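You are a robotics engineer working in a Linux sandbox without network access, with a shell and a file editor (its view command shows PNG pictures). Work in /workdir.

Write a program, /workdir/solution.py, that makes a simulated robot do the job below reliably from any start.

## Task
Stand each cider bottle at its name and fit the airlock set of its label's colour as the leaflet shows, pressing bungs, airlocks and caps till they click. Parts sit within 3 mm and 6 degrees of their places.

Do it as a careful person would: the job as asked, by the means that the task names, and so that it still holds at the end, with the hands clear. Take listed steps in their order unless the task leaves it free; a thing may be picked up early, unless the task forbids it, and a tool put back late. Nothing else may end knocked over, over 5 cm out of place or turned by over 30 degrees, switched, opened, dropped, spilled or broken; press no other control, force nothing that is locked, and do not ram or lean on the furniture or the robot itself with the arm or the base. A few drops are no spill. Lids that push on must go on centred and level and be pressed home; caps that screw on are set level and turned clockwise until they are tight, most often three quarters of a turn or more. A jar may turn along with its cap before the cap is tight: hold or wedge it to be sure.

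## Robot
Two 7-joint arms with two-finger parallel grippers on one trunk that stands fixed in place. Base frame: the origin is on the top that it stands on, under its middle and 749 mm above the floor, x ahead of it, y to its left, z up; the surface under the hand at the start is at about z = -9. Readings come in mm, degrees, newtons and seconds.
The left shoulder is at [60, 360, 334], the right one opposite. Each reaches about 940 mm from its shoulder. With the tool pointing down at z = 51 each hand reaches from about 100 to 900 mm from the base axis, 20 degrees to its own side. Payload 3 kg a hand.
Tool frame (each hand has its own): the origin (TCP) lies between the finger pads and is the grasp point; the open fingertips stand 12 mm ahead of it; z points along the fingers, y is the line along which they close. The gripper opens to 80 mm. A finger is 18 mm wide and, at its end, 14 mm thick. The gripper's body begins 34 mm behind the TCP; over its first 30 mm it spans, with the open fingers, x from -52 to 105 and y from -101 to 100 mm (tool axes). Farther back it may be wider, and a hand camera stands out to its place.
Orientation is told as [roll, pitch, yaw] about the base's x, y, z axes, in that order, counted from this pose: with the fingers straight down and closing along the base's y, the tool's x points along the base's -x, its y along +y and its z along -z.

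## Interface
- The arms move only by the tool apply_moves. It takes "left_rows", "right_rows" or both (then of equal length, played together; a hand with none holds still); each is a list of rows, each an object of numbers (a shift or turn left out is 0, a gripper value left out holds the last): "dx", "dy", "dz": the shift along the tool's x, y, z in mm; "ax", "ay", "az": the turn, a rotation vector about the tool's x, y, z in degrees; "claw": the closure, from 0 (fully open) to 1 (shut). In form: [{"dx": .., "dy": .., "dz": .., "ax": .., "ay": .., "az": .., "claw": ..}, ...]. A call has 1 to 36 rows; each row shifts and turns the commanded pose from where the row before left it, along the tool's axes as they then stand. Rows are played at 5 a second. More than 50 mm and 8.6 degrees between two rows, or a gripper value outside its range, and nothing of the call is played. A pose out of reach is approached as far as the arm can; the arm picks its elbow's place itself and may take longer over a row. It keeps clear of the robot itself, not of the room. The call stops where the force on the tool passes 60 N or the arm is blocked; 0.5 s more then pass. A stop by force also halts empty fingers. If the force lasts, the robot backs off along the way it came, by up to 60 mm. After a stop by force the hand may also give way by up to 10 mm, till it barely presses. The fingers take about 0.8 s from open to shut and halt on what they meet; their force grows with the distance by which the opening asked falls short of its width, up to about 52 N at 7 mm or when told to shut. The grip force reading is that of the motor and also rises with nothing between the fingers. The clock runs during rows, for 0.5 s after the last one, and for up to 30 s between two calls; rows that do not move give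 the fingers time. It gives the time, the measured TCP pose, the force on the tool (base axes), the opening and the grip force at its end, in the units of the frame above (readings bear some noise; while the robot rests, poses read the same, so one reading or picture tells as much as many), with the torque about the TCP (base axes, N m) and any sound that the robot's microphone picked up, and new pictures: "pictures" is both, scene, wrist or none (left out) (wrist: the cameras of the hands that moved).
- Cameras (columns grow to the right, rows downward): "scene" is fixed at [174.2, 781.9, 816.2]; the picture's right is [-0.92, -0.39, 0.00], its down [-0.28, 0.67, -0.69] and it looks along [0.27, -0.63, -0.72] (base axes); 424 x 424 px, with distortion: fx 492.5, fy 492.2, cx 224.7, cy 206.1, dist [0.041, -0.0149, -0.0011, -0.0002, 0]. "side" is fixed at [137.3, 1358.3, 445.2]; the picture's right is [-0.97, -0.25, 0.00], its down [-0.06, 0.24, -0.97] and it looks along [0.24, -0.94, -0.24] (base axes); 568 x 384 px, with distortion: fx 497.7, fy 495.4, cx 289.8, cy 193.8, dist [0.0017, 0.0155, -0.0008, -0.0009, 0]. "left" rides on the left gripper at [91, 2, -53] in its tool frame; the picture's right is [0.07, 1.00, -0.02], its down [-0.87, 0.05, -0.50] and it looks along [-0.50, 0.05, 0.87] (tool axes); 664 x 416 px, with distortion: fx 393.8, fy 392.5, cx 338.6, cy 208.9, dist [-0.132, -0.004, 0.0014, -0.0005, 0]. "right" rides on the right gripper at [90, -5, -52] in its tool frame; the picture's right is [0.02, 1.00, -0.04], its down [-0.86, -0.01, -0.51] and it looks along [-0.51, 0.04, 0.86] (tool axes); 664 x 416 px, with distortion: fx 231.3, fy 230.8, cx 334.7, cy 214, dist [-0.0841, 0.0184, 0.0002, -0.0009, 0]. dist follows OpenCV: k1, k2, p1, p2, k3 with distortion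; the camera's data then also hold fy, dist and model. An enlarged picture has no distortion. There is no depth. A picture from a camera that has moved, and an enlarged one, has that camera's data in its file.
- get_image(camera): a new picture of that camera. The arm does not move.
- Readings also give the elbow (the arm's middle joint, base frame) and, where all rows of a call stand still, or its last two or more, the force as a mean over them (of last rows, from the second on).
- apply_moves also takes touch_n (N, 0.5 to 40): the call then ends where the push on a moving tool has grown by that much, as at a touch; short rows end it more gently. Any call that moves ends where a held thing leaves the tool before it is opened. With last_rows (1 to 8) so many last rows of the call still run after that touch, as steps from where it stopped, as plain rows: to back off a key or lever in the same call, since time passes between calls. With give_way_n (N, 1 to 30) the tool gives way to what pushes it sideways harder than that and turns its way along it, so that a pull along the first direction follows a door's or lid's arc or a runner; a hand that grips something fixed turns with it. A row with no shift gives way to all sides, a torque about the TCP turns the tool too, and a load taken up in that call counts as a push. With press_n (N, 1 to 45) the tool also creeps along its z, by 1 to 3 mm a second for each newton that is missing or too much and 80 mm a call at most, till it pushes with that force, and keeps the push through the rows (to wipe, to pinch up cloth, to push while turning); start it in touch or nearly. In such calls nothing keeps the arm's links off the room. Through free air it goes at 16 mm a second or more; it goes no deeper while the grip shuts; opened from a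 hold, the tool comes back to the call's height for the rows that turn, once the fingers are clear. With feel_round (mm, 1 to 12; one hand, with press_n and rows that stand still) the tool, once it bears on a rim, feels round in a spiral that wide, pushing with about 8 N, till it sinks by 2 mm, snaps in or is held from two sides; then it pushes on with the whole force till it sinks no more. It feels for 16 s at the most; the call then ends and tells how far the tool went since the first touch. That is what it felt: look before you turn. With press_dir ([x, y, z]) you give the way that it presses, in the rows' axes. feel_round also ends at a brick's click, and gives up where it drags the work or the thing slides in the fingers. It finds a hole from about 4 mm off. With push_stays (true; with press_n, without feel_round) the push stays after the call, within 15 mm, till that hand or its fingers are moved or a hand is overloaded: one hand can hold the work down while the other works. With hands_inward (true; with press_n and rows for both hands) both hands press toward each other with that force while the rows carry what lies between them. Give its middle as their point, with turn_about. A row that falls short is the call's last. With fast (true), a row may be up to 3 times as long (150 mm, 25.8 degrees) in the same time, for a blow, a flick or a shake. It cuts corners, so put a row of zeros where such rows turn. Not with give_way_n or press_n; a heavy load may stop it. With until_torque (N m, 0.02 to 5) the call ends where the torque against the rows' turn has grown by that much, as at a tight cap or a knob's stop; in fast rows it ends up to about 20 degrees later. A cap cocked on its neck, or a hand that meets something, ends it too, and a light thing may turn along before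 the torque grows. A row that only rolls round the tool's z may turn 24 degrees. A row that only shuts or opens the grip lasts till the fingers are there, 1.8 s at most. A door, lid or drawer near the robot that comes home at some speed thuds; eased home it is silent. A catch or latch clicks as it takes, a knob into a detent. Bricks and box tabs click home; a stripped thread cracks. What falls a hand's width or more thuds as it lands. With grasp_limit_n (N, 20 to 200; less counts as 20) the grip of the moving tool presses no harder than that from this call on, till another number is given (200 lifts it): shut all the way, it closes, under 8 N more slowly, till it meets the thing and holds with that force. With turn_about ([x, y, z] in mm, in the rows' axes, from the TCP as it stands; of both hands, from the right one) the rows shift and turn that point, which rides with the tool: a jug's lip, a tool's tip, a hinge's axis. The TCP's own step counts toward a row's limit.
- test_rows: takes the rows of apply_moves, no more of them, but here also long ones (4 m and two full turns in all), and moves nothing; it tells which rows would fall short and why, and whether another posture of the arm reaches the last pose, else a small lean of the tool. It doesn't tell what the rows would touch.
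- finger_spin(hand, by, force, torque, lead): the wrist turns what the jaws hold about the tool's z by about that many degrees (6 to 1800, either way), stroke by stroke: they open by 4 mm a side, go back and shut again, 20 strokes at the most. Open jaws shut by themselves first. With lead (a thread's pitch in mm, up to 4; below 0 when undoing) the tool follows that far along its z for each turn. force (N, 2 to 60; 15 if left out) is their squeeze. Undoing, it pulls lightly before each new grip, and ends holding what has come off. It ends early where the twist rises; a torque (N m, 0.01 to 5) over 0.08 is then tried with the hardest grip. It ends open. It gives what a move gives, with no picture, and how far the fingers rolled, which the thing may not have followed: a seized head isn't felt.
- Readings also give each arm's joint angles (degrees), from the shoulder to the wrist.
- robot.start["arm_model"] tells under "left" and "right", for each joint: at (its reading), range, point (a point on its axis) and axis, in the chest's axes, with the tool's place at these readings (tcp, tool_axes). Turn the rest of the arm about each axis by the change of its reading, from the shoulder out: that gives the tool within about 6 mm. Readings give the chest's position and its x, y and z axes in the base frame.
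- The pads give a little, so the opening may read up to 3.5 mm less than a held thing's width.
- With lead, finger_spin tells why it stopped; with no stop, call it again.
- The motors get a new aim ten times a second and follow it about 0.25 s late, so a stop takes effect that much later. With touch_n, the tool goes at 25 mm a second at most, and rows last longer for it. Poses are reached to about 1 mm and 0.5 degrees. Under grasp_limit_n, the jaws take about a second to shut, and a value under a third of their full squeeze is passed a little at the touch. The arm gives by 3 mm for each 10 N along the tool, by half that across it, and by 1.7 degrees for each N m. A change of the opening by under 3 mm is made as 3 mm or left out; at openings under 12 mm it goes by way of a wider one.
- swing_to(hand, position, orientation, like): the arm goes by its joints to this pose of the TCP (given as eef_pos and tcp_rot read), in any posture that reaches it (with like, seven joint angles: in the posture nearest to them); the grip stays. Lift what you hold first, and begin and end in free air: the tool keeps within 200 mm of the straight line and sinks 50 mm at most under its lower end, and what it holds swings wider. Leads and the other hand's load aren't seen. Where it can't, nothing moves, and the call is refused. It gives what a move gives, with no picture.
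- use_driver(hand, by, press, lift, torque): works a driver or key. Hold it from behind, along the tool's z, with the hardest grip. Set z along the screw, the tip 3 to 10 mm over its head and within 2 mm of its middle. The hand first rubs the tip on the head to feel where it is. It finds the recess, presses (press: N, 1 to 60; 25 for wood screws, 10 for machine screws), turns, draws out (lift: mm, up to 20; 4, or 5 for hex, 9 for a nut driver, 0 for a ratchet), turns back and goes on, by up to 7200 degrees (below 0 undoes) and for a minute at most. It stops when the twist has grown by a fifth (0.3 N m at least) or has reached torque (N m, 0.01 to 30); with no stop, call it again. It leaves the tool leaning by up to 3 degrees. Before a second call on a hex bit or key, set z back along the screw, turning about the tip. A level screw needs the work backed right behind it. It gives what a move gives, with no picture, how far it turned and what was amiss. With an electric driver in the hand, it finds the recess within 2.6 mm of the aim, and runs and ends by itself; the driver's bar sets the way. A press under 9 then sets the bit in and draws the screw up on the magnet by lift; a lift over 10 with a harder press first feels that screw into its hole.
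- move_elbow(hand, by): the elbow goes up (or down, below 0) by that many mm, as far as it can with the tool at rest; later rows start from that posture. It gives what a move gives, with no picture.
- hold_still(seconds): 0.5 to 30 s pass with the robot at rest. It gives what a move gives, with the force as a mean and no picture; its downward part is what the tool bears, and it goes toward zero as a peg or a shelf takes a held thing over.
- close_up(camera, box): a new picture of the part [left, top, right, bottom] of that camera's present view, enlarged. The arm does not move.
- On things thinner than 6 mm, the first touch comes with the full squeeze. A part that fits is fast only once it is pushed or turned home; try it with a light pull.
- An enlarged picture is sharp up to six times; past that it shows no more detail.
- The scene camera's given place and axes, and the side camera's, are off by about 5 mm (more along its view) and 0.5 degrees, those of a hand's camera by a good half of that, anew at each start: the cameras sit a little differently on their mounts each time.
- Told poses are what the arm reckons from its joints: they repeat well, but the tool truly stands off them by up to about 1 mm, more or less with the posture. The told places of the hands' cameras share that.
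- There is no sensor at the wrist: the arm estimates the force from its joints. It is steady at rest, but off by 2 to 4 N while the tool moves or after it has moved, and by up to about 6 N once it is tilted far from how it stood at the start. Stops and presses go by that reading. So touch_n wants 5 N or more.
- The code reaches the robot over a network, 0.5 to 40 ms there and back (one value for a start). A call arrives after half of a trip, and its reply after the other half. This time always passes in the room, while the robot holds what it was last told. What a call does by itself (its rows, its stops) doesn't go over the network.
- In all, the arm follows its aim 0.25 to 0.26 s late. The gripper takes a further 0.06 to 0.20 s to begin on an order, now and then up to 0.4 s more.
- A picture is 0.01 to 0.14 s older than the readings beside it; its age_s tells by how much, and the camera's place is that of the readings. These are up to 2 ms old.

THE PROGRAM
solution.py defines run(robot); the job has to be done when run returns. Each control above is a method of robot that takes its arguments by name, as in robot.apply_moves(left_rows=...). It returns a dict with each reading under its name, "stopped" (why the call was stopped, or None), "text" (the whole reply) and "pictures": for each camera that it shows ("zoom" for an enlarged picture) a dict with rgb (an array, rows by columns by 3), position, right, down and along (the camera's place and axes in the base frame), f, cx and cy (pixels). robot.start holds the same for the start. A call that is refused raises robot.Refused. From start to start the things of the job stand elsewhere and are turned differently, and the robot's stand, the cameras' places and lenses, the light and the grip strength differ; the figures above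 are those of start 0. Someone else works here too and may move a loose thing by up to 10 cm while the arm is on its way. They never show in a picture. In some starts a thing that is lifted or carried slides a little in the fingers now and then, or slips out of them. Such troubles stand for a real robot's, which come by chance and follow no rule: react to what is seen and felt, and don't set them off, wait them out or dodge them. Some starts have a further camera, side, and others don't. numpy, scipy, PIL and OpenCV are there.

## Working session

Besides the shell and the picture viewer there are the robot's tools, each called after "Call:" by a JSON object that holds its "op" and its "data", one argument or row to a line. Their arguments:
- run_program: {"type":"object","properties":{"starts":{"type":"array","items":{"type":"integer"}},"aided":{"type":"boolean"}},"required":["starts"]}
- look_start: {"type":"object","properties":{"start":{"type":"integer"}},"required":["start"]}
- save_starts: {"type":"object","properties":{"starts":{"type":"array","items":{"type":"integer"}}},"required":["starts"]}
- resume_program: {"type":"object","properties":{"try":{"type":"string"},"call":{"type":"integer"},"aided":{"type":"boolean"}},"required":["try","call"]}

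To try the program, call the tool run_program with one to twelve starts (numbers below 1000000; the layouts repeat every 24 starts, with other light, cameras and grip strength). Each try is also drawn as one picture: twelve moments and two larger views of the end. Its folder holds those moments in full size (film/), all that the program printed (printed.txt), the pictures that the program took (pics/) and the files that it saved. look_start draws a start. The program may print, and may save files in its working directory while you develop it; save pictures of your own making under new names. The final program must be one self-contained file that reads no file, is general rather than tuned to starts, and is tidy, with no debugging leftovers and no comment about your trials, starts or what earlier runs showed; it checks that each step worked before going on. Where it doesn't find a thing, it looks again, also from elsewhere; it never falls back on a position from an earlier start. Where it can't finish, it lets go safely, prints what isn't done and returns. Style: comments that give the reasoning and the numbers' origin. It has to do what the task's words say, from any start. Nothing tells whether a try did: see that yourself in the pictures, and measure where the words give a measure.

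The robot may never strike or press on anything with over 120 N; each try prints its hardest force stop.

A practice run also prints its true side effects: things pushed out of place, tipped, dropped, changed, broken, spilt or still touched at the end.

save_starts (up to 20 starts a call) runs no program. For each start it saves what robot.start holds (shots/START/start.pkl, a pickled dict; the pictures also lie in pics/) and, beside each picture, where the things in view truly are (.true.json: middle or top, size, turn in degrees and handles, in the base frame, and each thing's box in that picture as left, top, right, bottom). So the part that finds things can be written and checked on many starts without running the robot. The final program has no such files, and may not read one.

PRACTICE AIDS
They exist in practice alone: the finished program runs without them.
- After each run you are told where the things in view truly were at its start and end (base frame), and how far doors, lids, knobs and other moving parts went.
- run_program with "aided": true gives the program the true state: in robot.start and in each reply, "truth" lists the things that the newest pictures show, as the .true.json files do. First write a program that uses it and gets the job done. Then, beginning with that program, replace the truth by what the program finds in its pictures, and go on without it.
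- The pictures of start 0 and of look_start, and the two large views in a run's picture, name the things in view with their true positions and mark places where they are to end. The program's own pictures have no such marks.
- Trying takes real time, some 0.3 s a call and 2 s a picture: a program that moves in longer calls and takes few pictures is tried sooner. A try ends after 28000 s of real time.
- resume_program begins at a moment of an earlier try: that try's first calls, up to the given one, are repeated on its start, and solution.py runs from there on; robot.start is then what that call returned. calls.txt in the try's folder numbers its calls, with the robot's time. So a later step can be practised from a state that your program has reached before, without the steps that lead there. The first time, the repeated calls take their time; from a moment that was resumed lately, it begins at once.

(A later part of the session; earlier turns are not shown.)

```bash
cd /workdir && cat src/30_picture.py src/35_things.py
```

```text
# ---------------------------------------------------------------------------------------------
# Pictures
# ---------------------------------------------------------------------------------------------

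def without_cast(rgb):
    """The picture with its commonest nearly grey colour, as a rule the table's, made truly grey."""
    pixels = rgb[::4, ::4].reshape(-1, 3)
    pixels = np.log(pixels[(pixels.min(1) > 40) & (pixels.max(1) < 250)].astype(float))
    chroma, cast = pixels - pixels.mean(1, keepdims=True), np.zeros(3)
    for window in (0.1, 0.08, 0.06, 0.04, 0.04):  # casts reach 0.15; the light wood lies 0.3 from grey
        weights = np.exp(-np.sum((chroma - cast) ** 2, 1) / (2 * window ** 2))
        cast = cast + weights @ (chroma - cast) / (weights.sum() + 20)
    return (rgb * np.exp(cast.max() - cast)).round().clip(0, 255).astype(np.uint8)


@dataclass
class Picture:
    rgb: np.ndarray
    position: np.ndarray
    axes: np.ndarray  # columns: right, down, along
    focal: np.ndarray
    centre: np.ndarray
    dist: np.ndarray
    hidden: np.ndarray = None  # pixels that show the robot itself

    @staticmethod
    def of(data):
        axes = Rotation.from_matrix(np.column_stack([data["right"], data["down"], data["along"]])).as_matrix()
        return Picture(without_cast(data["rgb"]), np.array(data["position"], float), axes,
                       np.array([data["f"], data.get("fy", data["f"])]), np.array([data["cx"], data["cy"]]),
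                       np.array(data.get("dist", np.zeros(5)), float))

    @property
    def size(self):
        return np.array(self.rgb.shape[1::-1])

    def corrected(self, error):
        """The same picture with the camera shifted and turned, in its own axes, by six numbers."""
        return replace(self, position=self.position + self.axes @ error[:3], axes=self.axes @ from_rotvec(error[3:]))

    def carried(self, place, axes):
        """The same camera, so far told in a frame that has this place and these axes."""
        return replace(self, position=place + axes @ self.position, axes=axes @ self.axes)

    def depth(self, points):
        return (points - self.position) @ self.axes[:, 2]

    def project(self, points):
        local = (points - self.position) @ self.axes
        x, y = np.moveaxis(local[..., :2] / np.maximum(local[..., 2:], 1e-3), -1, 0)
        k1, k2, p1, p2, k3 = self.dist
        # The lens's polynomial folds back outside the picture, so it is held at its corner's value.
        r2 = np.minimum(x * x + y * y, 1.3 * np.sum((self.size / 2 / self.focal) ** 2))
        gain = 1 + r2 * (k1 + r2 * (k2 + r2 * k3)) + np.clip(2 * p1 * y + 2 * p2 * x, -0.02, 0.02)
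        return np.stack([x * gain + p2 * r2, y * gain + p1 * r2], -1) * self.focal + self.centre

    def rays(self, pixels):
        flat = ((np.asarray(pixels, float) - self.centre) / self.focal).reshape(-1, 1, 2)
        ideal = cv2.undistortPointsIter(flat, np.eye(3), self.dist, None, None, (cv2.TERM_CRITERIA_COUNT, 20, 0))
        rays = np.column_stack([ideal[:, 0], np.ones(len(flat))]) @ self.axes.T
        return unit(rays).reshape(np.shape(pixels)[:-1] + (3,))

    def at_height(self, pixels, z):
        rays = self.rays(pixels)
        return self.position + rays * (z - self.position[2]) / np.minimum(rays[..., 2:], -1e-3)

    def shows(self, pixels, border=2):
        inside = ((pixels >= border) & (pixels <= self.size - 1 - border)).all(-1)
        if self.hidden is not None:
            columns, rows = np.moveaxis(np.clip(pixels, 0, self.size - 1).round().astype(int), -1, 0)
            inside &= ~self.hidden[rows, columns]
        return inside

    def cover(self, centres, radii):
        """The pixels that show any of these spheres (worked out on every fourth, for speed)."""
        columns, rows = np.meshgrid(np.arange(1.5, self.size[0], 4), np.arange(1.5, self.size[1], 4))
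        to = centres - self.position
        ahead = self.rays(np.stack([columns, rows], -1)) @ to.T
        hit = (ahead > 0) & (np.sum(to * to, -1) - ahead ** 2 < radii ** 2) & (np.sum(to * to, -1) > (radii + 8) ** 2)
        return cv2.resize(hit.any(-1).astype(np.float32), tuple(map(int, self.size))) > 0.2


def sample(image, pixels):
    """Values of an image at a two-dimensional array of pixel places."""
    return cv2.remap(image, pixels.astype(np.float32), None, cv2.INTER_LINEAR, borderMode=cv2.BORDER_REPLICATE)


# ---------------------------------------------------------------------------------------------
# The things of the job
# ---------------------------------------------------------------------------------------------

# Sizes were measured in enlarged pictures and are those that go with a caddy 300 mm long. The whole
# kit is larger or smaller by one factor, which is found from the caddy.
# Outlines of the turned parts: (radius, height) from the foot's rim to the top's rim.
PROFILES = {
    "bottle": np.array([(27, 0), (30.5, 5), (30.9, 34), (30.9, 82), (30.5, 92), (29, 102), (25, 110), (16, 123),
                        (14.6, 129), (14.6, 143), (15.8, 144.5), (15.8, 149), (15, 150)]),
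    "bung": np.array([(8.5, 0), (10.1, 9), (10.1, 13.99), (14, 14), (14, 25), (13, 26)]),
    "airlock": np.array([(3.3, 0), (4.4, 5), (4.4, 21.29), (12.9, 21.3), (16.5, 24.7), (16.5, 45.6), (16.5, 83.3)]),
    "bell": np.array([(10.5, 0), (11.4, 1), (11.4, 33), (10.4, 34)]),
    "cap": np.array([(19.8, 0), (19.8, 11), (18.8, 12)]),
}
PAINTED = {"bottle": 102, "airlock": 45.6}  # clear above this height
LABEL = (38, 84.5)  # the heights of its edges
BORDERS = {"bottle": LABEL, "airlock": (PAINTED["airlock"],)}  # heights at which the colour changes
SUNK = {"bottle": 24, "bung": 14, "airlock": 21.3, "bell": 49.5, "cap": 9}  # its foot under its support's top
COVERED = {**SUNK, "bell": 12, "cap": 0}  # how much of it cannot be seen then


@dataclass(eq=False)
class Part:
    kind: str
    colour: str
    foot: np.ndarray  # the middle of its lower end
    axis: np.ndarray
    scale: float
    state: str = "missing"  # or loose, held, fitted
    clicked: bool = False
    squash: tuple = (0.0, 0.0, 0.0)  # in a grip: along the jaws, by the share of its width that it has lost

    def __str__(self):
        return f"{self.colour} {self.kind}"

    @property
    def paint(self):
        return "cider" if self.kind == "bottle" else self.colour

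    @property
    def length(self):
        return PROFILES[self.kind][-1, 1] * self.scale

    @property
    def radius(self):
        return PROFILES[self.kind][:, 0].max() * self.scale

    @property
    def middle(self):
        return self.foot + self.axis * self.length / 2

    @property
    def top(self):
        return self.foot + self.axis * self.length

    @property
    def lying(self):
        return abs(self.axis[2]) < 0.7

    def radius_at(self, height):
        radii, heights = PROFILES[self.kind].T * self.scale
        return np.interp(height, heights, radii, left=0, right=0)

    def carried(self, place, axes):
        """The same part, so far told in a frame that has this place and these axes."""
        return replace(self, foot=place + axes @ self.foot, axis=axes @ self.axis, squash=axes @ self.squash)

    def seen_from(self, place, axes):
        return self.carried(-axes.T @ place, axes.T)

    def solids(self):
        """A stack of cylinders that holds the part."""
        radii, heights = PROFILES[self.kind].T * self.scale
        steps = (0, *{"bottle": (6, 7), "bung": (2,), "airlock": (2,)}.get(self.kind, ()), len(radii) - 1)
        return [Cylinder(self.foot + self.axis * heights[a], self.axis, radii[a:b + 1].max(), heights[b] - heights[a])
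                for a, b in zip(steps, steps[1:])]

    def spheres(self):
        """Small spheres just under the part's surface."""
        heights = np.linspace(2, self.length - 2, int(self.length / 18) + 2)
        ring = turn(self.axis, np.arange(0, 360, 60)) @ frame_along(self.axis)[:, 0]
        centres = self.foot + heights[:, None, None] * self.axis + (self.radius_at(heights) - 2)[:, None, None] * ring
        return centres.reshape(-1, 3), np.full(centres.size // 3, 3.0)

    def surroundings(self, margin):
        """Corners of a box round the part, to aim a close-up by."""
        signs = np.array([(x, y, z) for x in (-1, 1) for y in (-1, 1) for z in (-1, 1)])
        half = np.array([self.radius, self.radius, self.length / 2]) + margin
        return self.middle + (signs * half) @ frame_along(self.axis).T

    def take_along(self, other, points):
        """Where points of this part get to when it is moved to the other one's place."""
        rotation = Rotation.from_rotvec(np.cross(self.axis, other.axis)).as_matrix()
        return other.foot + (points - self.foot) @ rotation.T * other.scale / self.scale

    def outline(self, eye, painted=False):
        """Points on the part's silhouette as seen from the eye, and its outward normals there."""
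        profile = PROFILES[self.kind]
        profile = (profile[profile[:, 1] <= PAINTED.get(self.kind, np.inf)] if painted else profile) * self.scale
        frame = frame_along(self.axis)
        eye = (eye - self.foot) @ frame
        spacing = self.radius / 10
        sides = np.diff(np.vstack([(0, 0), profile, (0, profile[-1, 1])]), axis=0)
        normals = unit(sides[:, ::-1] * (1, -1))

        def revolve(radial, height, angle):
            return np.column_stack(np.broadcast_arrays(radial * np.cos(angle), radial * np.sin(angle), height))

        points, tangents, outward = [], [], []
        for i, (radius, height) in enumerate(profile):
            # A rim is on the silhouette where just one of its two faces looks at the eye.
            angle = np.linspace(0, 2 * np.pi, int(2 * np.pi * radius / spacing) + 1, endpoint=False)
            rim, below, above = (revolve(*v, angle) for v in ((radius, height), normals[i], normals[i + 1]))
            on = (np.sum(below * (eye - rim), -1) > 0) != (np.sum(above * (eye - rim), -1) > 0)
            on &= sides[i, 0] * sides[i + 1, 1] > sides[i, 1] * sides[i + 1, 0]
            points += [rim[on]]
            tangents += [revolve(1, 0, angle[on] + np.pi / 2)]
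            outward += [(below + above)[on]]
            # A cone is on it along the two lines where the view grazes it.
            across, up = normals[i + 1]
            cosine = (across * radius + up * (height - eye[2])) / max(across * np.hypot(*eye[:2]), 1e-9)
            count = int(np.linalg.norm(sides[i + 1]) / spacing)
            if abs(cosine) < 1 and count:
                line = profile[i] + (np.arange(count)[:, None] + 0.5) / count * sides[i + 1]
                for angle in np.arctan2(eye[1], eye[0]) + np.array([-1, 1]) * np.arccos(cosine):
                    points += [revolve(*line.T, angle)]
                    tangents += [revolve(*sides[i + 1], np.full(count, angle))]
                    outward += [revolve(across, up, np.full(count, angle))]
        points, tangents, outward = map(np.vstack, (points, tangents, outward))
        sight = unit(eye - points)
        normals = unit(np.cross(tangents, sight))
        normals *= np.sign(np.sum(normals * outward, -1))[:, None]
        # Keep those whose line of sight, moved out a little, misses the rest of the part.
        ray = (points + 0.5 * normals)[:, None] + np.linspace(-3, 3, 61)[:, None] * self.radius * sight[:, None]
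        free = (np.hypot(ray[..., 0], ray[..., 1]) >= np.interp(ray[..., 2], *profile.T[::-1], left=0, right=0)).all(1)
        free &= (self.state != "fitted") | (points[:, 2] > COVERED[self.kind] * self.scale - 0.5)
        points, normals = points[free], normals[free]
        for height in () if painted else BORDERS.get(self.kind, ()):
            angle = np.radians(np.arange(0, 360, 6))
            border = revolve(self.radius, height * self.scale, angle)
            facing = np.sum(revolve(1, 0, angle) * (eye - border), -1) > 0
            points = np.vstack([points, border[facing]])
            normals = np.vstack([normals, unit(np.cross(revolve(1, 0, angle + np.pi / 2), eye - border))[facing]])
        points = points @ frame.T
        return self.foot + points - np.outer(points @ self.squash, unit(self.squash)), normals @ frame.T


CADDY_SIZE = np.array([300.0, 100.0, 32.0])
RACK_SIZE = np.array([200.0, 60.0, 30.0])  # the wooden holder that airlocks may stand in
WELL_PITCH, WELL_RADIUS, RACK_PITCH = 100.0, 32.3, 66.0


@dataclass(eq=False)
class Block:
    """The caddy or the airlocks' rack."""
    size: np.ndarray
    top: np.ndarray  # the middle of its upper face
    yaw: float
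    scale: float

    @property
    def axes(self):
        return turn(UP, self.yaw)

    def at(self, local):
        return self.top + np.asarray(local, float) @ self.axes.T * self.scale

    def solids(self):
        return [Box(self.at((0, 0, -self.size[2] / 2)), self.axes, self.size * self.scale / 2)]

    def take_along(self, other, points):
        return other.at((points - self.top) @ self.axes / self.scale)

    def outline(self, eye):
        """Points and normals on the upper face's edges that stand against the table, and on the wells' rims."""
        points, normals = [np.zeros((0, 3))], [np.zeros((0, 3))]
        for normal in (X, -X, Y, -Y):
            middle, along = normal * self.size / 2, np.cross(UP, normal) * self.size / 2
            if (eye - self.at(middle)) @ self.axes @ normal < 0:
                line = middle + np.linspace(-0.92, 0.92, int(np.linalg.norm(along) / 2))[:, None] * along
                points += [line]
                normals += [np.tile(normal, (len(line), 1))]
        if self.size is CADDY_SIZE:
            ring = turn(UP, np.arange(0, 360, 8)) @ X
            points += [well * WELL_PITCH * X + WELL_RADIUS * ring for well in (-1, 0, 1)]
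            normals += [ring] * 3
        points, normals = self.at(np.vstack(points)), np.vstack(normals) @ self.axes.T
        return points, unit(np.cross(np.cross(UP, normals), eye - points))
```

```bash
cd /workdir && cat src/40_fit.py src/45_room.py src/50_find.py
```

```text
# ---------------------------------------------------------------------------------------------
# Measuring: fitting outlines to the edges in pictures
# ---------------------------------------------------------------------------------------------

# Brightness counts for less than colour, since shadows and the table's grain change only the former.
EDGE_CHANNELS = np.array([(0.25, 0.25, 0.25), (1, -1, 0), (0.5, 0.5, -1)], np.float32)


def find_edges(picture, points, normals, reach):
    """Look up to reach mm across an outline for the picture's edge.

    Gives the outline's points that are in view, the edges' pixels, the outline's normals in the
    picture (scaled to mm per pixel) and how distinct each edge is, from 0 to 1.
    """
    pixels = picture.project(points)
    ahead = picture.project(points + 0.1 * np.cross(normals, unit(points - picture.position))) - pixels
    across = unit(ahead[:, ::-1] * (1, -1))
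    density = np.abs(np.sum((picture.project(points + 0.1 * normals) - pixels) * across, -1)) / 0.1
    span = np.maximum(reach * density, 2.5)[:, None]
    seen = picture.shows(pixels + span * across) & picture.shows(pixels - span * across) & (picture.depth(points) > 20)
    points, pixels, across, density, span = points[seen], pixels[seen], across[seen], density[seen], span[seen]
    if not seen.any():
        return points, pixels, across, density
    steps = np.linspace(-1.15, 1.15, 47)
    lines = pixels[:, None] + (span * steps)[..., None] * across[:, None]
    aside = (across[:, ::-1] * (1, -1) * np.maximum(0.2 * density, 0.7)[:, None])[:, None]
    values = np.mean([sample(picture.rgb, lines + k * aside) for k in (-2, -1, 0, 1, 2)], 0) @ EDGE_CHANNELS.T
    blur = max(0.7 / (0.05 * np.median(span)), 1.0)  # 0.7 pixels, in steps along the line
    slope = np.linalg.norm(ndimage.gaussian_filter1d(values, blur, axis=1, order=1, mode="nearest"), axis=-1) * blur
    peak = (slope[:, 1:-1] >= slope[:, :-2]) & (slope[:, 1:-1] >= slope[:, 2:])
    best = 1 + np.argmax(peak * np.sqrt(slope[:, 1:-1]) * np.exp(-0.6 * steps[1:-1] ** 2), 1)
    before, at, after = (slope[np.arange(len(best)), best + k] for k in (-1, 0, 1))
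    offset = steps[best] + 0.05 * np.clip((after - before) / np.maximum(4 * at - 2 * before - 2 * after, 1e-6), -1, 1)
    distinct = peak.any(1) * at ** 2 / (at ** 2 + 3.0 ** 2)  # grain alone gives slopes of about 1
    return points, pixels + offset[:, None] * span * across, across / density[:, None], distinct


def fit_edges(scene, spread, reaches, start=None):
    """Find the numbers for which outlines lie on the pictures' edges.

    scene(numbers) gives pairs of picture and thing; spread is how far from zero each number is
    expected to be. Gives the numbers and the share of the visible outlines that lies on edges.
    """
    spread = np.asarray(spread, float)
    numbers = np.zeros(len(spread)) if start is None else np.array(start, float)
    agreement = 0.0
    for reach in reaches:
        pairs = scene(numbers)
        edges = [find_edges(picture, *thing.outline(picture.position), reach) for picture, thing in pairs]

        def misses(values):
            return np.concatenate([np.sum((picture.project(old.take_along(new, points)) - pixels) * normals, -1)
                                   for (_, old), (picture, new), (points, pixels, normals, _)
                                   in zip(pairs, scene(values), edges)])

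        miss = misses(numbers)
        if len(miss) < 12:
            return numbers, 0.0
        jacobian = np.column_stack([(misses(numbers + 0.01 * step) - miss) / 0.01 for step in np.diag(spread)])
        distinct = np.concatenate([edge[3] for edge in edges])
        pixel = np.concatenate([np.linalg.norm(edge[2], axis=1) for edge in edges])
        tolerance = np.maximum(reach / 4, 0.5 * pixel)
        change = np.zeros(len(spread))
        for widening in (3, 2, 1.4, 1, 1):  # edges that belong to something else drop out step by step
            left = miss + jacobian @ change
            weight = distinct / (1 + (left / (widening * tolerance)) ** 2) ** 2 / (0.2 ** 2 + pixel ** 2)
            change = -np.linalg.solve(jacobian.T @ (weight[:, None] * jacobian) + np.eye(len(spread)),
                                      jacobian.T @ (weight * miss) + numbers / spread)
        numbers = numbers + change * spread
        agreement = np.mean((np.abs(miss + jacobian @ change) < np.maximum(0.3, pixel)) & (distinct > 0.2))
    return numbers, agreement


def calibrate(caddy, views):
    """Fit the caddy's place and size and both cameras' errors to views of it: (hand number, picture).

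    The spreads are the stated errors of a hand's camera; each view may also be off by the
    few tenths of a millimetre by which the told pose changes with the posture.
    """
    def scene(numbers):
        block = replace(caddy, top=caddy.top + numbers[:3], yaw=caddy.yaw + numbers[3], scale=caddy.scale + numbers[4])
        cameras, shifts = numbers[5:17].reshape(2, 6), numbers[17:].reshape(-1, 3)
        return [(picture.corrected(cameras[hand]).carried(shift, np.eye(3)), block)
                for (hand, picture), shift in zip(views, shifts)]

    spread = [20, 20, 10, 5, 0.05] + 2 * [3, 3, 4, 0.3, 0.3, 0.3] + 3 * len(views) * [0.15]
    numbers, agreement = fit_edges(scene, spread, (12, 8, 5, 3, 2, 1.5))
    return scene(numbers)[0][1], numbers[5:17].reshape(2, 6), agreement


def fit_block(block, pictures, reaches):
    """The block moved on the table to where the pictures show it, and how well they agree."""
    def scene(numbers):
        return [(picture, replace(block, top=block.top + numbers[:3], yaw=block.yaw + numbers[3]))
                for picture in pictures]

    numbers, agreement = fit_edges(scene, [reaches[0], reaches[0], 0.5, reaches[0] / 2], reaches)
    return scene(numbers)[0][1], agreement


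def fit_part(part, pictures, shifts, turns):
    """The part moved to where the pictures show it, and how well they agree.

    shifts and turns (about its middle) are the ways in which it can be off, each as long as is likely.
    """
    def scene(numbers):
        shift, rotation = numbers[:len(shifts)] @ shifts, from_rotvec(numbers[len(shifts):-1] @ turns)
        grown = replace(part, scale=part.scale * (1 + 0.01 * numbers[-1]))
        moved = grown.carried(part.middle + shift - rotation @ grown.middle, rotation)
        return [(picture, moved) for picture in pictures]

    # The size is left free by 1 %, or else blurred edges would be taken for a change of distance.
    numbers, agreement = fit_edges(scene, np.ones(len(shifts) + len(turns) + 1), (5, 3.5, 2.5, 1.5, 1))
    return scene(np.append(numbers[:-1], 0))[0][1], agreement


# ---------------------------------------------------------------------------------------------
# The room: what the arms have to keep clear of
# ---------------------------------------------------------------------------------------------

WORKPLACE = np.array([(-60.0, -780), (860, 780)])  # the corners of what the hands can reach of the table


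def depth_map(first, second):
    """Stereo from two pictures a sidestep apart: a rectified picture and its points (NaN if unmatched)."""
    step = second.position - first.position
    down = unit(np.cross(first.axes[:, 2], step))
    axes = np.column_stack([unit(step), down, np.cross(unit(step), down)])
    # With a 50 mm step and this focal length, disparities of 8 to 120 pixels span 1500 to 100 mm.
    focal, least, count = 240, 8, 112
    columns, rows = np.meshgrid(np.arange(-300 - count, 300), np.arange(-300, 300))
    rays = np.stack([columns, rows, np.full(rows.shape, focal)], -1) @ axes.T
    images, valid = [], []
    for picture in (first, second):
        pixels = picture.project(picture.position + rays)
        shown = picture.shows(pixels).astype(np.uint8)
        images.append(sample(cv2.GaussianBlur(picture.rgb, (0, 0), 0.7), pixels) * shown[..., None])
        valid.append(cv2.erode(shown, np.ones((9, 9))) > 0)
    # The smoothness weights are those that OpenCV recommends for colour and a 5 pixel window.
    matcher = cv2.StereoSGBM_create(least, count, 5, P1=600, P2=2400, disp12MaxDiff=1, uniquenessRatio=15,
                                    speckleWindowSize=150, speckleRange=1, mode=cv2.STEREO_SGBM_MODE_HH)
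    disparity = np.maximum(matcher.compute(*images) / 16, 1)
    partner = (np.arange(columns.shape[1]) - disparity).round().astype(int).clip(0)
    matched = (disparity > least + 1) & valid[0] & np.take_along_axis(valid[1], partner, 1)
    points = first.position + rays * np.where(matched, np.linalg.norm(step) / disparity, np.nan)[..., None]
    centre = -np.array([columns[0, 0], rows[0, 0]])
    return Picture(images[0], first.position, axes, np.full(2, focal), centre, np.zeros(5)), points.astype(np.float32)


def agreed_points(maps):
    """The points of several depth maps, less those that more of the others see through than confirm."""
    points = np.vstack([cloud[::2, ::2].reshape(-1, 3) for _, cloud in maps])
    points = points[(points > Room.LOW - 60 * UP).all(1) & (points < Room.HIGH).all(1)]
    votes = np.zeros(len(points))
    for picture, cloud in maps:
        pixels, depth = picture.project(points), picture.depth(points)
        seen = picture.shows(pixels) & (depth > 100)
        columns, rows = pixels[seen].round().astype(int).T
        beyond = picture.depth(cloud[rows, columns]) / depth[seen] - 1
        votes[seen] += 1.0 * (np.abs(beyond) < 0.04) - (beyond > 0.06)  # a pixel of disparity is 4 %
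    return points[votes >= 1]


class Room:
    """The table's height, the job's things as solids, and everything else as a grid of distances."""

    LOW, HIGH, CELL = np.array([-200.0, -1000, 0]), np.array([1100.0, 1000, 700]), 10.0

    def __init__(self):
        self.table = 5.0  # until it is measured: the stated -9, and the robot may stand 1 cm lower
        self.parts, self.caddy, self.rack = [], None, None
        self.stand = stand_solids()
        # Until it has been seen, nothing is trusted below the height at which the hands begin.
        self.unseen = [Box(np.array([750.0, 0, 0]), np.eye(3), np.array([400.0, 1000, 370])),
                       Box(np.array([0.0, 0, 0]), np.eye(3), np.array([400.0, 1000, 250]))]
        self.relief = self.tabletop = self.clutter = None

    @property
    def things(self):
        resting = [part for part in self.parts if part.state in ("loose", "fitted")]
        return resting + [block for block in (self.caddy, self.rack) if block]

    def map_table(self, points):
        """The table's height, the mean height of the low things on it, and how far it extends."""
        self.table = np.median(points[np.abs(points[:, 2]) < 40, 2])
        points = points[points[:, 2] < 100]
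        edges = [np.arange(low - 2.5, high + 5, 5) for low, high in WORKPLACE.T]
        counts = np.histogram2d(*points[:, :2].T, edges)[0]
        sums = np.histogram2d(*points[:, :2].T, edges, weights=points[:, 2] - self.table)[0]
        self.relief = sums / np.where(counts, counts, np.nan)
        bare = ndimage.uniform_filter(1.0 * (np.abs(self.relief) < 15), 7) > 0.4
        self.tabletop = ndimage.grey_closing(bare, 25)  # closes over things up to 125 mm wide

    def on_table(self, places):
        cells = np.moveaxis((places[..., :2] - WORKPLACE[0]) / 5, -1, 0)
        return ndimage.map_coordinates(self.tabletop, cells, order=0)

    def map_clutter(self, points):
        """Take the points that belong to no known thing as the tops of columns that stand on the table."""
        known = self.stand + [solid for thing in self.things for solid in thing.solids()]
        points = points[points[:, 2] > self.table + 25]  # the table's own points scatter by up to 20 mm
        points = points[gaps(known, points, 0.0) > 25]
        edges = [np.arange(low, high + 1, self.CELL) for low, high in zip(self.LOW, self.HIGH)]
        patches, _ = ndimage.label(np.histogramdd(points, edges)[0] > 0, np.ones((3, 3, 3)))
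        # Mismatches make small patches, or flat ones in the lowest 60 mm.
        real = (np.bincount(patches.ravel()) >= 40) & np.isin(np.arange(patches.max() + 1), patches[..., 6:])
        filled = np.maximum.accumulate((real[patches] & (patches > 0))[..., ::-1], axis=2)[..., ::-1]
        filled[0, 0, 0] = True  # distances need something to be measured from
        self.clutter = (ndimage.distance_transform_edt(~filled) * self.CELL).astype(np.float32)
        self.unseen = []

    def gaps(self, centres, radii, skip=()):
        solids = self.stand + self.unseen + [s for thing in self.things if thing not in skip for s in thing.solids()]
        gap = gaps(solids, centres, radii)
        if self.clutter is not None:
            cells = np.moveaxis((centres - self.LOW) / self.CELL - 0.5, -1, 0)
            gap = np.minimum(gap, ndimage.map_coordinates(self.clutter, cells, order=1, mode="nearest") - radii)
        return gap


# ---------------------------------------------------------------------------------------------
# Finding things
# ---------------------------------------------------------------------------------------------

COLOURS = ("green", "yellow", "red")


def tint(rgb, paint):
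    """How much pixels are of the paint: a part's own come out about 1 higher than the grey table's."""
    r, g, b = np.moveaxis(rgb.astype(np.float32), -1, 0)
    if paint == "white":
        return np.log(np.minimum(np.minimum(r, g), b) + 10) / np.log(1.5)
    if paint == "red":
        lead = (r - np.maximum(g, b)) / 0.35
    elif paint == "green":
        lead = (g - np.maximum(r, b)) / 0.2
    elif paint == "yellow":
        lead = (np.minimum(r, g) - np.abs(r - g) / 2 - b) / 0.3
    else:  # any cider or label
        lead = (np.maximum(r, g) - b) / 0.2
    return np.clip(lead / (np.maximum(r, g) + 20) - 0.15, 0, 2 if paint == "yellow" else 1)  # the rack is half yellow


def contrast(part, pictures, shifts=np.zeros((1, 3)), blur=1.5):
    """For each shift of the part, how much more of its colour lies just inside its outline than outside."""
    total, weight = np.zeros(len(shifts)), np.full(len(shifts), 0.01)
    for picture in pictures:
        depth = picture.depth(part.middle)
        if depth > 30 and picture.shows(picture.project(part.surroundings(0))).any():
            points, normals = (array[::2] for array in part.outline(picture.position, painted=True))
            step = max(blur, part.radius / 8, 1.3 * depth / picture.focal[0])
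            inner, outer = (picture.project(points + shifts[:, None] + k * step * normals) for k in (-1, 1))
            seen = picture.shows(outer) / step / len(points)
            rise = tint(sample(picture.rgb, inner), part.paint) - tint(sample(picture.rgb, outer), part.paint)
            total += np.sum(rise.clip(-1, 1) * seen, 1)
            weight += np.sum(seen, 1)
    return total / weight


def colour_spots(room, pictures, paint, corners):
    """The places on the table where the pictures, laid over each other, show a spot of the paint; best first."""
    height, width = (70, 90) if paint == "cider" else (22, 50)
    grid = level_grid(corners, 4, room.table + height)
    total, weight = np.zeros((2,) + grid.shape[:2])
    for picture in pictures:
        pixels = picture.project(grid)
        seen = picture.shows(pixels) * (picture.depth(grid) > 30) * unit(picture.position - grid)[..., 2] ** 6
        values = np.maximum(tint(sample(picture.rgb, pixels), paint), np.median(tint(picture.rgb[::4, ::4], paint)))
        # The top hat drops what is wider than a part: grass, the watering can, the leaflet.
        total += ndimage.white_tophat(values, width // 4) * seen
        weight += seen
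    spots = ndimage.gaussian_filter(total / (weight + 0.01), width / 36)
    peaks = (spots == ndimage.maximum_filter(spots, 9)) & (spots > 0.1) & room.on_table(grid)
    places = grid[peaks][np.argsort(-spots[peaks])]
    return places[gaps(room.stand, places, 0.0) > 0] - height * UP


def resting_poses(part, spot, room, headings=18):
    """The ways in which the part can rest with its coloured body over this spot of the table."""
    def pose(axis, middle_height):
        middle = {"airlock": 33 * part.scale}.get(part.kind, part.length / 2)
        return replace(part, axis=axis, foot=spot + UP * middle_height(middle) - axis * middle)

    if part.kind != "airlock":
        yield pose(UP, lambda middle: middle)
    if part.kind == "airlock" and room.rack and gaps(room.rack.solids(), spot[None] + 10 * UP, 0.0)[0] < 0:
        yield pose(UP, lambda middle: middle + (RACK_SIZE[2] - SUNK["airlock"]) * part.scale)
    elif part.kind == "airlock":
        for axis in turn(UP, np.arange(0, 360, 360 / headings)) @ X:
            yield pose(axis, lambda middle: part.radius)


def best_match(poses, pictures, reach):
    """Of these poses, each shifted level by up to reach mm, the one with the best contrast: (contrast, pose)."""
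    def shifted(pose, reach):
        shifts = level_grid([(-reach, -reach), (reach, reach)], reach / 3).reshape(-1, 3)
        scores = contrast(pose, pictures, shifts, blur=max(1.5, reach / 4))
        return scores.max(), replace(pose, foot=pose.foot + shifts[scores.argmax()])

    def turned(pose, angle):
        rotation, pivot = turn(UP, angle), pose.foot + 0.4 * pose.length * pose.axis
        return pose.carried(pivot - rotation @ pivot, rotation)

    rough = sorted((shifted(pose, reach) for pose in poses), key=lambda match: -match[0])[:3]
    fine = [shifted(turned(pose, angle), reach / 4) for _, pose in rough
            for angle in ((0.0,) if abs(pose.axis[2]) > 0.9 else (-7.0, 0.0, 7.0))]
    return max(fine, key=lambda match: match[0])


def nearest_views(pictures, spot, count=6):
    seen = [picture for picture in pictures if picture.depth(spot) > 30 and picture.shows(picture.project(spot))]
    return sorted(seen, key=lambda picture: np.linalg.norm(picture.position - spot) ** 2 / picture.focal[0])[:count]


def find_parts(room, pictures, wanted, corners, least):
    """Move the wanted parts to where the pictures show them; gives the contrasts of those that were found."""
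    spots = {paint: colour_spots(room, pictures, paint, corners) for paint in {part.paint for part in wanted}}
    matches = []
    for part in {str(part): part for part in wanted}.values():
        # Many things are white or brown like cider, few have the plastic's colours.
        candidates = list(spots[part.paint][:8 if part.paint in COLOURS else 30])
        if part.kind == "airlock":  # one that stands in the rack shows little colour from above
            candidates += [room.rack.at((hole * RACK_PITCH, 0, -RACK_SIZE[2])) for hole in (-1, 0, 1)]
        for spot in candidates:
            views = nearest_views(pictures, spot + 20 * UP)
            score, pose = best_match(resting_poses(part, spot, room), views, max(12, 0.8 * part.radius))
            if part.kind != "bottle" or COLOURS[label_tints(pose, pictures).argmax()] == part.colour:
                matches.append((score, pose))
    found = {}
    for score, pose in sorted(matches, key=lambda match: -match[0]):
        taken = [solid for part in room.parts if part in room.things for solid in part.solids()]
        alike = [part for part in wanted if part.state == "missing" and str(part) == str(pose)]
        if alike and score > least and gaps(taken, *pose.spheres()).min() > -4:
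            alike[0].foot, alike[0].axis, alike[0].state = pose.foot, pose.axis, "loose"
            found[alike[0]] = score
    return found


def label_tints(bottle, pictures):
    """How much the bottle's label is of each of the colours."""
    normals = turn(UP, np.arange(0, 360, 10.0)) @ X
    heights = np.linspace(*LABEL, 10)[1:-1] * bottle.scale
    points = bottle.foot + heights[:, None, None] * UP + bottle.radius * normals
    total, weight = np.zeros(3), 1e-6
    for picture in pictures:
        pixels = picture.project(points)
        facing = np.sum(unit(picture.position - points) * normals, -1).clip(0) ** 2
        facing *= picture.shows(pixels) * (picture.depth(points) > 30)
        total += [np.sum(tint(sample(picture.rgb, pixels), colour) * facing) for colour in COLOURS]
        weight += facing.sum()
    return total / weight


def find_block(room, pictures, size, scale):
    """Find the caddy or the rack as a patch of its size and height, then fit it to the pictures."""
    grid = level_grid(WORKPLACE, 5, room.table + 15)
    raised = np.nan_to_num(1.5 - np.abs(room.relief - size[2]) / 10, nan=-0.5).clip(-0.5, 1)
    raised[gaps(room.stand + (room.caddy.solids() if room.caddy else []), grid, 0.0) < 5] = -0.5
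    offsets = level_grid([(-180, -180), (180, 180)], 5)
    best = (-np.inf, None)
    for yaw in np.arange(0, 180, 4.0):
        outside = Box(np.zeros(3), turn(UP, yaw), size * scale / 2).distance(offsets)
        scores = cv2.filter2D(raised, -1, (outside < 0) - 0.5 * ((outside > 5) & (outside < 20)))
        cell = np.unravel_index(scores.argmax(), scores.shape)
        block = Block(size, grid[cell] + (size[2] * scale - 15) * UP, yaw, scale)
        best = max(best, (scores[cell], block), key=lambda match: match[0])
    # The patch's ends are ragged, so the fit begins from several places along it.
    block, views = best[1], nearest_views(pictures, best[1].top, 10)
    return max((fit_block(replace(block, top=block.at(shift * X)), views, (14, 10, 6, 4, 3)) for shift in (0, -18, 18)),
               key=lambda fit: fit[1])
```

```bash
cd /workdir && cat src/60_hand.py src/65_survey.py
```

```text
# ---------------------------------------------------------------------------------------------
# Moving a hand
# ---------------------------------------------------------------------------------------------

ROW_KEYS = ("dx", "dy", "dz", "ax", "ay", "az")


class Hand:
    """One hand with its arm and camera: readings, clearances, and moves that keep clear."""

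    def __init__(self, name, robot, room):
        self.name, self.robot, self.room = name, robot, room
        self.arm = Arm(robot.start["arm_model"][name], np.array(robot.start["chest position"]))
        self.side = np.sign(self.arm.points[0, 1])
        self.other = None
        self.load = None  # the part in the fingers, in the tool's frame
        self.heard = ""
        self.random = np.random.default_rng(0)
        self.read(robot.start)
        self.told_camera = Picture.of(robot.start["pictures"][name]).carried(-self.axes.T @ self.place, self.axes.T)
        self.camera_error = np.zeros(6)
        # It waits high up on its own side, out of the other arm's way and view.
        outward = turn(UP, 60 * self.side)
        place, axes = self.arm.points[0] + outward @ (420, 0, 130), outward @ FINGERS_DOWN
        postures = self.arm.solve(place[None], axes[None])[1]
        self.parked = postures[self.arm.awkwardness(postures).argmin()]

    def read(self, reply):
        self.place = np.array(reply[self.name + "_eef_pos"], float)
        self.axes = Rotation.from_euler("xyz", reply[self.name + "_tcp_rot"], degrees=True).as_matrix() @ FINGERS_DOWN
        self.posture = np.array(reply[self.name + "_joint angles"], float)
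        self.force = np.array(reply[self.name + "_force"], float)
        self.opening = reply[self.name + "_width"]

    def call(self, control, **arguments):
        reply = getattr(self.robot, control)(**arguments)
        if self.name + "_eef_pos" in reply:
            self.read(reply)
            self.other.read(reply)
        self.heard += str(reply.get("heard") or "")
        return reply

    # ----- seeing

    @property
    def camera(self):
        """The calibrated camera in the tool's frame."""
        return self.told_camera.corrected(self.camera_error)

    def body(self, posture=None):
        """Centres and radii of the spheres of hand and arm, as they stand or in the given posture."""
        (place,), (axes,), (links,) = self.arm.forward(np.array([self.posture if posture is None else posture]))
        centres, radii = hand_spheres(self.opening)
        return np.vstack([place + centres @ axes.T, links]), np.concatenate([radii, self.arm.radii])

    def look(self, points=None):
        """A picture from this hand's camera: whole, or enlarged round the given points."""
        if points is None:
            data = self.call("get_image", camera=self.name)["pictures"][self.name]
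        else:
            camera = self.camera.carried(self.place, self.axes)
            pixels = camera.project(points)
            low, high = np.maximum(pixels.min(0), 0), np.minimum(pixels.max(0), camera.size)
            if (high - low < 8).any():
                raise Trouble("the place is out of the camera's view")
            half = np.maximum(high - low, camera.size / 6) / 2  # sharp up to six times
            middle = np.clip((low + high) / 2, half, camera.size - half)
            box = [int(v) for v in np.concatenate([middle - half, middle + half]).round()]
            data = self.call("close_up", camera=self.name, box=box)["pictures"]["zoom"]
        picture = Picture.of(data).corrected(self.camera_error)
        picture.hidden = picture.cover(*self.body()) | picture.cover(*self.other.body())
        return picture

    def viewpoints(self, target, eyes, rolls):
        """Tool poses that aim the camera at the target from each eye, at each roll about its axis."""
        frames = np.array([frame_along(unit(target - eye)) for eye in eyes])
        axes = (frames[:, None] @ turn(UP, np.asarray(rolls, float)) @ self.camera.axes.T).reshape(-1, 3, 3)
        return np.repeat(eyes, len(rolls), 0) - axes @ self.camera.position, axes

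    # ----- clearances

    def hand_gaps(self, places, axes, opening, skip=()):
        """For each tool pose, the hand's distance from everything but the table and the skipped parts."""
        centres, radii = hand_spheres(opening)
        return self.room.gaps(places[:, None] + centres @ inverse(axes), radii, skip).min(1)

    def arm_gaps(self, postures, other_posture=None):
        """For each posture, the links' distance from the room and the whole arm's from the robot."""
        places, axes, links = self.arm.forward(postures)
        moving = self.arm.carriers >= 2
        gap = self.room.gaps(links[:, moving], self.arm.radii[moving]).min(1)
        gap = np.minimum(gap, (links[..., 2] - self.arm.radii).min(1) - self.room.table)
        centres, radii = HAND_BODY[26:, :3], HAND_BODY[26:, 3] + 8
        centres, radii = np.vstack([centres, [(0, -35, -15), (0, 35, -15)]]), np.append(radii, (38, 38))
        hand = places[:, None] + centres @ inverse(axes)
        whole, radii = np.concatenate([links, hand], 1), np.append(self.arm.radii, radii)
        upper, lower = slice(0, 5), slice(12, None)  # shoulder and upper arm; wrist and hand
        to_own = np.linalg.norm(whole[:, lower, None] - whole[:, None, upper], axis=-1)
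        gap = np.minimum(gap, (to_own - radii[lower, None] - radii[upper]).min((1, 2)))
        others, other_radii = self.other.body(other_posture)
        to_other = (cdist(whole.reshape(-1, 3), others[46:]) - other_radii[46:] - 25).min(1).reshape(whole.shape[:2])
        return np.minimum(gap, (to_other - radii).min(1))

    def travel_gaps(self, postures):
        """For each posture, the least distance of arm, hand and load from anything."""
        places, axes, _ = self.arm.forward(postures)
        centres, radii = hand_spheres(self.opening)
        if self.load:
            centres, radii = (np.concatenate(pair) for pair in zip((centres, radii), self.load.spheres()))
        spheres = places[:, None] + centres @ inverse(axes)
        gap = np.minimum(self.room.gaps(spheres, radii), spheres[..., 2] - radii - self.room.table).min(1)
        if self.load and self.load.kind == "bottle":  # open and full to its shoulder: keep it upright
            gap[angle_between(axes @ self.load.axis, UP) > 15] = -FAR
        return np.minimum(gap, self.arm_gaps(postures))

    def reach(self, places, axes):
        """For each tool pose, the easiest clear posture and its cost (infinite where there is none)."""
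        best, costs = np.tile(self.posture, (len(places), 1)), np.full(len(places), np.inf)
        pose, postures = self.arm.solve(places, axes)
        cost = self.arm.awkwardness(postures)
        # Clearances are the slow part: find them only for every third of each pose's easiest postures.
        order = np.lexsort((cost, pose))
        rank = np.arange(len(order)) - np.searchsorted(pose[order], pose[order])
        order = order[(rank % 3 == 0) & (rank < 15)]
        if len(order):
            pose, postures, gap = pose[order], postures[order], self.arm_gaps(postures[order], self.other.parked)
            cost = np.where(gap > 10, cost[order] + 2 * np.exp((10 - gap.clip(10)) / 8), np.inf)
            order = np.argsort(-cost)
            best[pose[order]], costs[pose[order]] = postures[order], cost[order]
        return best, costs

    # ----- long moves, by the joints

    def route(self, goal):
        """Postures that lead to the goal on straight lines in the joints, clear of everything."""
        start = self.posture
        margin = min(18.0, self.travel_gaps(np.array([start, goal])).min() - 1.5)

        def passable(a, b):
            steps = int(np.abs((b - a) * (1, 1, 1, 1, 0.5, 0.5, 0.3)).sum() / 2.5) + 3
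            line = np.linspace(a, b, steps)
            return all(self.travel_gaps(part).min() >= margin for part in (line[steps // 2 % 6::6], line))

        def length(*postures):
            return np.linalg.norm(np.diff(postures, axis=0), axis=1).sum()

        if passable(start, goal):
            return [goal]
        from_start, to_goal = [], []
        for spread in (0, 12, 25, 45, 45):
            # Ways lead over things: try raised points of the direct line, then ever wilder ones.
            vias = start + self.random.uniform(-0.1, 1.1, (60, 1)).clip(0, 1) * (goal - start)
            vias += self.random.normal(0, spread, vias.shape)
            places, axes, _ = self.arm.forward(vias)
            places[:, 2] += self.random.uniform(30, 280, len(vias))
            if self.load and self.load.kind == "bottle":
                leaning = axes @ self.load.axis
                axes = from_rotvec(unit(np.cross(leaning, UP)) * angle_between(leaning, UP)[:, None]) @ axes
            vias = self.arm.follow(vias, places, axes, rounds=6)
            vias = vias[self.arm.allowed(vias, 5) & (vias[:, 3] > 45) & (self.travel_gaps(vias) > 20)]
            for via in sorted(vias, key=lambda via: length(start, via, goal))[:25]:
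                first, second = passable(start, via), passable(via, goal)
                if first and second:
                    return [via, goal]
                from_start += [via] * first
                to_goal += [via] * second
            pairs = sorted(((a, b) for a in from_start for b in to_goal), key=lambda ab: length(start, *ab, goal))
            for a, b in pairs[:40]:
                if passable(a, b):
                    return [a, b, goal]
        raise Trouble("there is no clear way for the arm")

    def swing(self, goal):
        for posture in self.route(goal):
            line = np.linspace(self.posture, posture, 25)
            places, axes, _ = self.arm.forward(line)
            at, to = 0, 24
            while at < 24:
                # swing_to keeps to the line in the joints only within its own bounds (200 and 50 mm),
                # and refuses some postures near the robot. Then go half as far, in the end by rows.
                astray = np.linalg.norm(places[at:to + 1] - np.linspace(places[at], places[to], to - at + 1), axis=1)
                sag = min(places[at, 2], places[to, 2]) - places[at:to + 1, 2].min()
                if astray.max() > 140 or sag > 30 or not self.swing_to(line[to], places[to], axes[to]):
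                    if to - at > 1 and np.abs(line[to] - line[at]).max() > 25:
                        to = (at + to) // 2
                        continue
                    self.move(places[to], axes[to], step=30)
                if np.linalg.norm(self.place - places[to]) > 8:
                    raise Trouble("the arm did not get where it was sent")
                at, to = to, 24

    def swing_to(self, posture, place, axes):
        orientation = Rotation.from_matrix(axes @ FINGERS_DOWN).as_euler("xyz", degrees=True)
        try:
            self.call("swing_to", hand=self.name, position=place.tolist(), orientation=orientation.tolist(),
                      like=posture.tolist())
        except self.robot.Refused:
            return False
        return True

    def go(self, places, axes, extra=0.0):
        """Swing to the best of these tool poses that is clear and within reach; give its number."""
        postures, costs = self.reach(places, axes)
        costs = costs + extra + np.abs(postures - self.posture).max(1) / 200
        for i in np.argsort(costs)[:np.isfinite(costs).sum()]:
            if self.travel_gaps(postures[i][None])[0] > 15:
                self.swing(postures[i])
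                return i
        raise Trouble("no such pose is clear and within reach")

    @property
    def is_parked(self):
        return np.abs(self.posture - self.parked).max() < 10

    def park(self):
        if not self.is_parked:
            self.swing(self.parked)

    # ----- short moves, by rows

    def rows_to(self, place, axes, step):
        rotation = to_rotvec(self.axes.T @ axes)
        count = int(min(34, max(np.linalg.norm(place - self.place) / step, np.linalg.norm(rotation) / 8) + 1))
        frames = self.axes @ from_rotvec(np.arange(count)[:, None] * rotation / count)
        shifts = inverse(frames) @ (place - self.place) / count
        return [dict(zip(ROW_KEYS, np.append(shift, rotation / count).tolist())) for shift in shifts]

    def play(self, rows, **options):
        return self.call("apply_moves", **{self.name + "_rows": rows}, **options)

    def move(self, place, axes=None, step=20.0, **options):
        """A straight move of the TCP; gives the reason if it was stopped."""
        return self.play(self.rows_to(place, self.axes if axes is None else axes, step), **options)["stopped"]

    def rise(self, by):
        """Straight up. After a push the commanded pose lies deeper than the hand, which takes a second move."""
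        goal = self.place + by * UP
        for _ in range(2):
            if goal[2] - self.place[2] > 3:
                self.move(goal, step=12)

    def press(self):
        """From a touch, push down in steps until something clicks, then ease off; gives whether it clicked.

        The arm gives, so 3 mm add some 6 N. Push fits take up to 42 N, and the reading may be 6 N off.
        """
        touched = self.place[2]
        for _ in range(14):
            if "snap" in self.heard or self.force[2] > 48 or self.place[2] < touched - 6:
                break
            self.move(self.place - 3 * UP, step=4)
        for _ in range(8):
            if self.force[2] > 10:
                self.move(self.place + 0.3 * (self.force[2] - 4) * UP, step=5)
        return "snap" in self.heard

    def rest(self):
        """Let the arm settle: a picture is up to 0.14 s older than the pose that comes with it."""
        self.call("hold_still", seconds=0.5)

    def open(self, width):
        self.play([{"claw": float(np.clip(1 - width / FULL_OPENING, 0, 1))}])


# ---------------------------------------------------------------------------------------------
# Looking round before the work
# ---------------------------------------------------------------------------------------------

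# For the left camera: x, y and how far ahead it looks. The first four are near the robot and show
# the tall things before the hand flies over them; with the last two they cover its half of the table.
SURVEY_STATIONS = ((270, 140, 400), (200, 150, 0), (210, 500, 0), (280, 440, 400), (500, 480, 0), (500, 160, 0))
SURVEY_HEIGHT = 530.0


def survey(hands):
    """Look at the whole table: its points by stereo, and views as (hand number, picture)."""
    maps, views = [], []
    for number, hand in enumerate(hands):
        hand.other.park()
        for x, y, ahead in SURVEY_STATIONS:
            below = np.array([x, y * hand.side, 0.0])
            try:
                hand.go(*hand.viewpoints(below + (ahead + 1) * X, [below + SURVEY_HEIGHT * UP], (-90, 90)))
            except Trouble:
                continue  # the stations overlap, so the others see most of it
            hand.rest()
            first = hand.look()
            hand.move(hand.place + first.axes @ (35, 35, 0))  # aslant, so that the table's grain can be matched
            hand.rest()
            maps.append(depth_map(first, hand.look()))
            views.append((number, first))
            if not ahead:
                views.append((number, hand.look(below + np.outer((-230, 230), X + Y))))
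    return agreed_points(maps), views


def calibration_views(hand, caddy):
    """The caddy from above, with the hand turned four ways, and aslant from four sides.

    Turning the hand turns the camera's error with it, which tells it from the caddy's place;
    near and far views tell an error along the camera's axis from the caddy's size.
    """
    for lean, azimuth, distance in ((0, 0, 250), (0, 90, 150), (0, 180, 250), (0, 270, 150),
                                    (35, 270, 230), (35, 180, 230), (35, 90, 230), (35, 0, 230)):
        heading = turn(UP, caddy.yaw + azimuth) @ X
        places, axes = hand.viewpoints(caddy.top, caddy.top + offsets([distance], [lean], [caddy.yaw + azimuth]),
                                       range(0, 360, 15))
        try:
            hand.go(places, axes, 0 if lean else (angle_between(axes[:, :, 0] * (1, 1, 0), heading) / 25) ** 2)
        except Trouble:
            continue
        hand.rest()
        yield hand.look()


def offsets(distances, leans, azimuths):
    return np.array([turn(UP, azimuth) @ turn(Y, lean) @ UP * distance
                     for distance in distances for lean in leans for azimuth in azimuths])


def look_from(hands, target, ways, skip=(), dislike=0.0):
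    """Aim a camera at the target from the easiest of these offsets with a free line of sight; gives the hand."""
    rolls = (-90, 0, 90, 180)
    sight = hands[0].room.gaps(target + np.linspace(0.15, 1, 15)[:, None] * ways[:, None], 0.0, skip).min(1)
    dislike = np.repeat(dislike + np.maximum(30 - sight, 0) / 3, len(rolls))
    poses = {hand: hand.viewpoints(target, target + ways, rolls) for hand in hands}
    for hand in sorted(hands, key=lambda hand: np.min(hand.reach(*poses[hand])[1] + dislike) + hand.is_parked):
        try:
            hand.other.park()
            hand.go(*poses[hand], dislike)
        except Trouble:
            continue
        hand.rest()
        return hand
    raise Trouble("no camera can be brought to look there")


CIDERS = {"green": "APPLE", "yellow": "PEAR", "red": "CHERRY"}  # what the label of each colour says
WELLS = (0, -1, 1)


def plate_points(caddy, side, well):
    """Points of the caddy's long face under a well, laid out as a picture of it from outside."""
    along, down = np.meshgrid(np.arange(-48, 48, 0.4), np.arange(0, CADDY_SIZE[2], 0.4))
    across = np.full(down.shape, side * CADDY_SIZE[1] / 2)
    return caddy.at(np.stack([well * WELL_PITCH - side * along, across, -down], -1))


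def word_shape(ink):
    """Lettering stretched to a standard box and blurred, so that the typeface hardly matters."""
    rows, columns = (np.nonzero(ink.mean(axis) > 0.15 * ink.mean(axis).max())[0] for axis in (1, 0))
    if len(rows) < 5 or len(columns) < 5:
        return np.zeros(96 * 20)
    box = cv2.resize(ink[rows[0]:rows[-1] + 1, columns[0]:columns[-1] + 1], (96, 20), interpolation=cv2.INTER_AREA)
    return unit((ndimage.gaussian_filter(box, 1.5) - box.mean()).ravel())


def read_plate(picture, points):
    """How much the plate at these points looks like each cider's name, from -1 to 1."""
    pixels = picture.project(points)
    face = sample(picture.rgb, pixels).min(-1).astype(np.float32)
    paper = ndimage.grey_closing(face, (5, 25))  # wider than a letter's strokes
    wood, white = np.percentile(face, (10, 85))
    plate = ndimage.binary_erosion(ndimage.binary_fill_holes(paper > (wood + white) / 2), iterations=5)
    if not picture.shows(pixels).all() or white < 2 * wood or plate.mean() < 0.3:
        return np.zeros(len(CIDERS))
    seen = word_shape(np.clip(0.8 - face / (paper.max(0) + 1), 0, 0.5) * plate)
    return np.array([seen @ word_shape(cv2.putText(np.zeros((80, 400)), name, (10, 65), cv2.FONT_HERSHEY_SIMPLEX,
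                                                   2, 1, 8)) for name in CIDERS.values()])


def read_names(hands, caddy, pictures):
    """For each label's colour, the number of the well (-1, 0 or 1) whose plate bears that cider's name."""
    plates = {(side, well): plate_points(caddy, side, well) for side in (-1, 1) for well in WELLS}
    readings = {plate: np.zeros(3) for plate in plates}

    def read(picture):
        for (side, well), points in plates.items():
            if unit(picture.position - points[0, 0]) @ caddy.axes[:, 1] * side > 0.15:
                readings[side, well] = max(readings[side, well], read_plate(picture, points), key=max)

    def names_on(side):
        """The plates that leave no doubt: the right name comes out at 0.4 to 0.8, wrong ones under 0.25."""
        return {list(CIDERS)[readings[side, well].argmax()]: well for well in WELLS
                if np.diff(np.sort(readings[side, well]))[-1] > 0.25 and readings[side, well].max() > 0.35}

    for picture in pictures:
        read(picture)
    # Only one side has plates. Two names settle the third, which saves a look where there is no room for it.
    for side in 2 * sorted((-1, 1), key=lambda side: -sum(readings[side, well].max() for well in WELLS)):
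        for well in WELLS:
            if len(names_on(side)) < 2 and well not in names_on(side).values():
                points = plates[side, well].reshape(-1, 3)
                ways = offsets((210, 330), (20, 35, 50), caddy.yaw + 90 * side + np.arange(-60, 61, 20))
                dislike = 12 * (1 - unit(ways) @ caddy.axes[:, 1] * side) + hands[0].random.uniform(0, 2, len(ways))
                with suppress(Trouble):
                    hand = look_from(hands, points.mean(0), ways, [caddy], dislike)
                    read(picture := hand.look(1.5 * points - points.mean(0) / 2))
                    note("plate", (picture, caddy, side, well), side, well, readings[side, well].round(2).tolist())
        wells = names_on(side)
        note("plates", None, {k: v.round(2).tolist() for k, v in readings.items() if v.any()})
        if len(wells) >= 2:
            return {colour: wells.get(colour, -sum(wells.values())) for colour in COLOURS}
    raise Trouble("the names on the caddy cannot be read")
```

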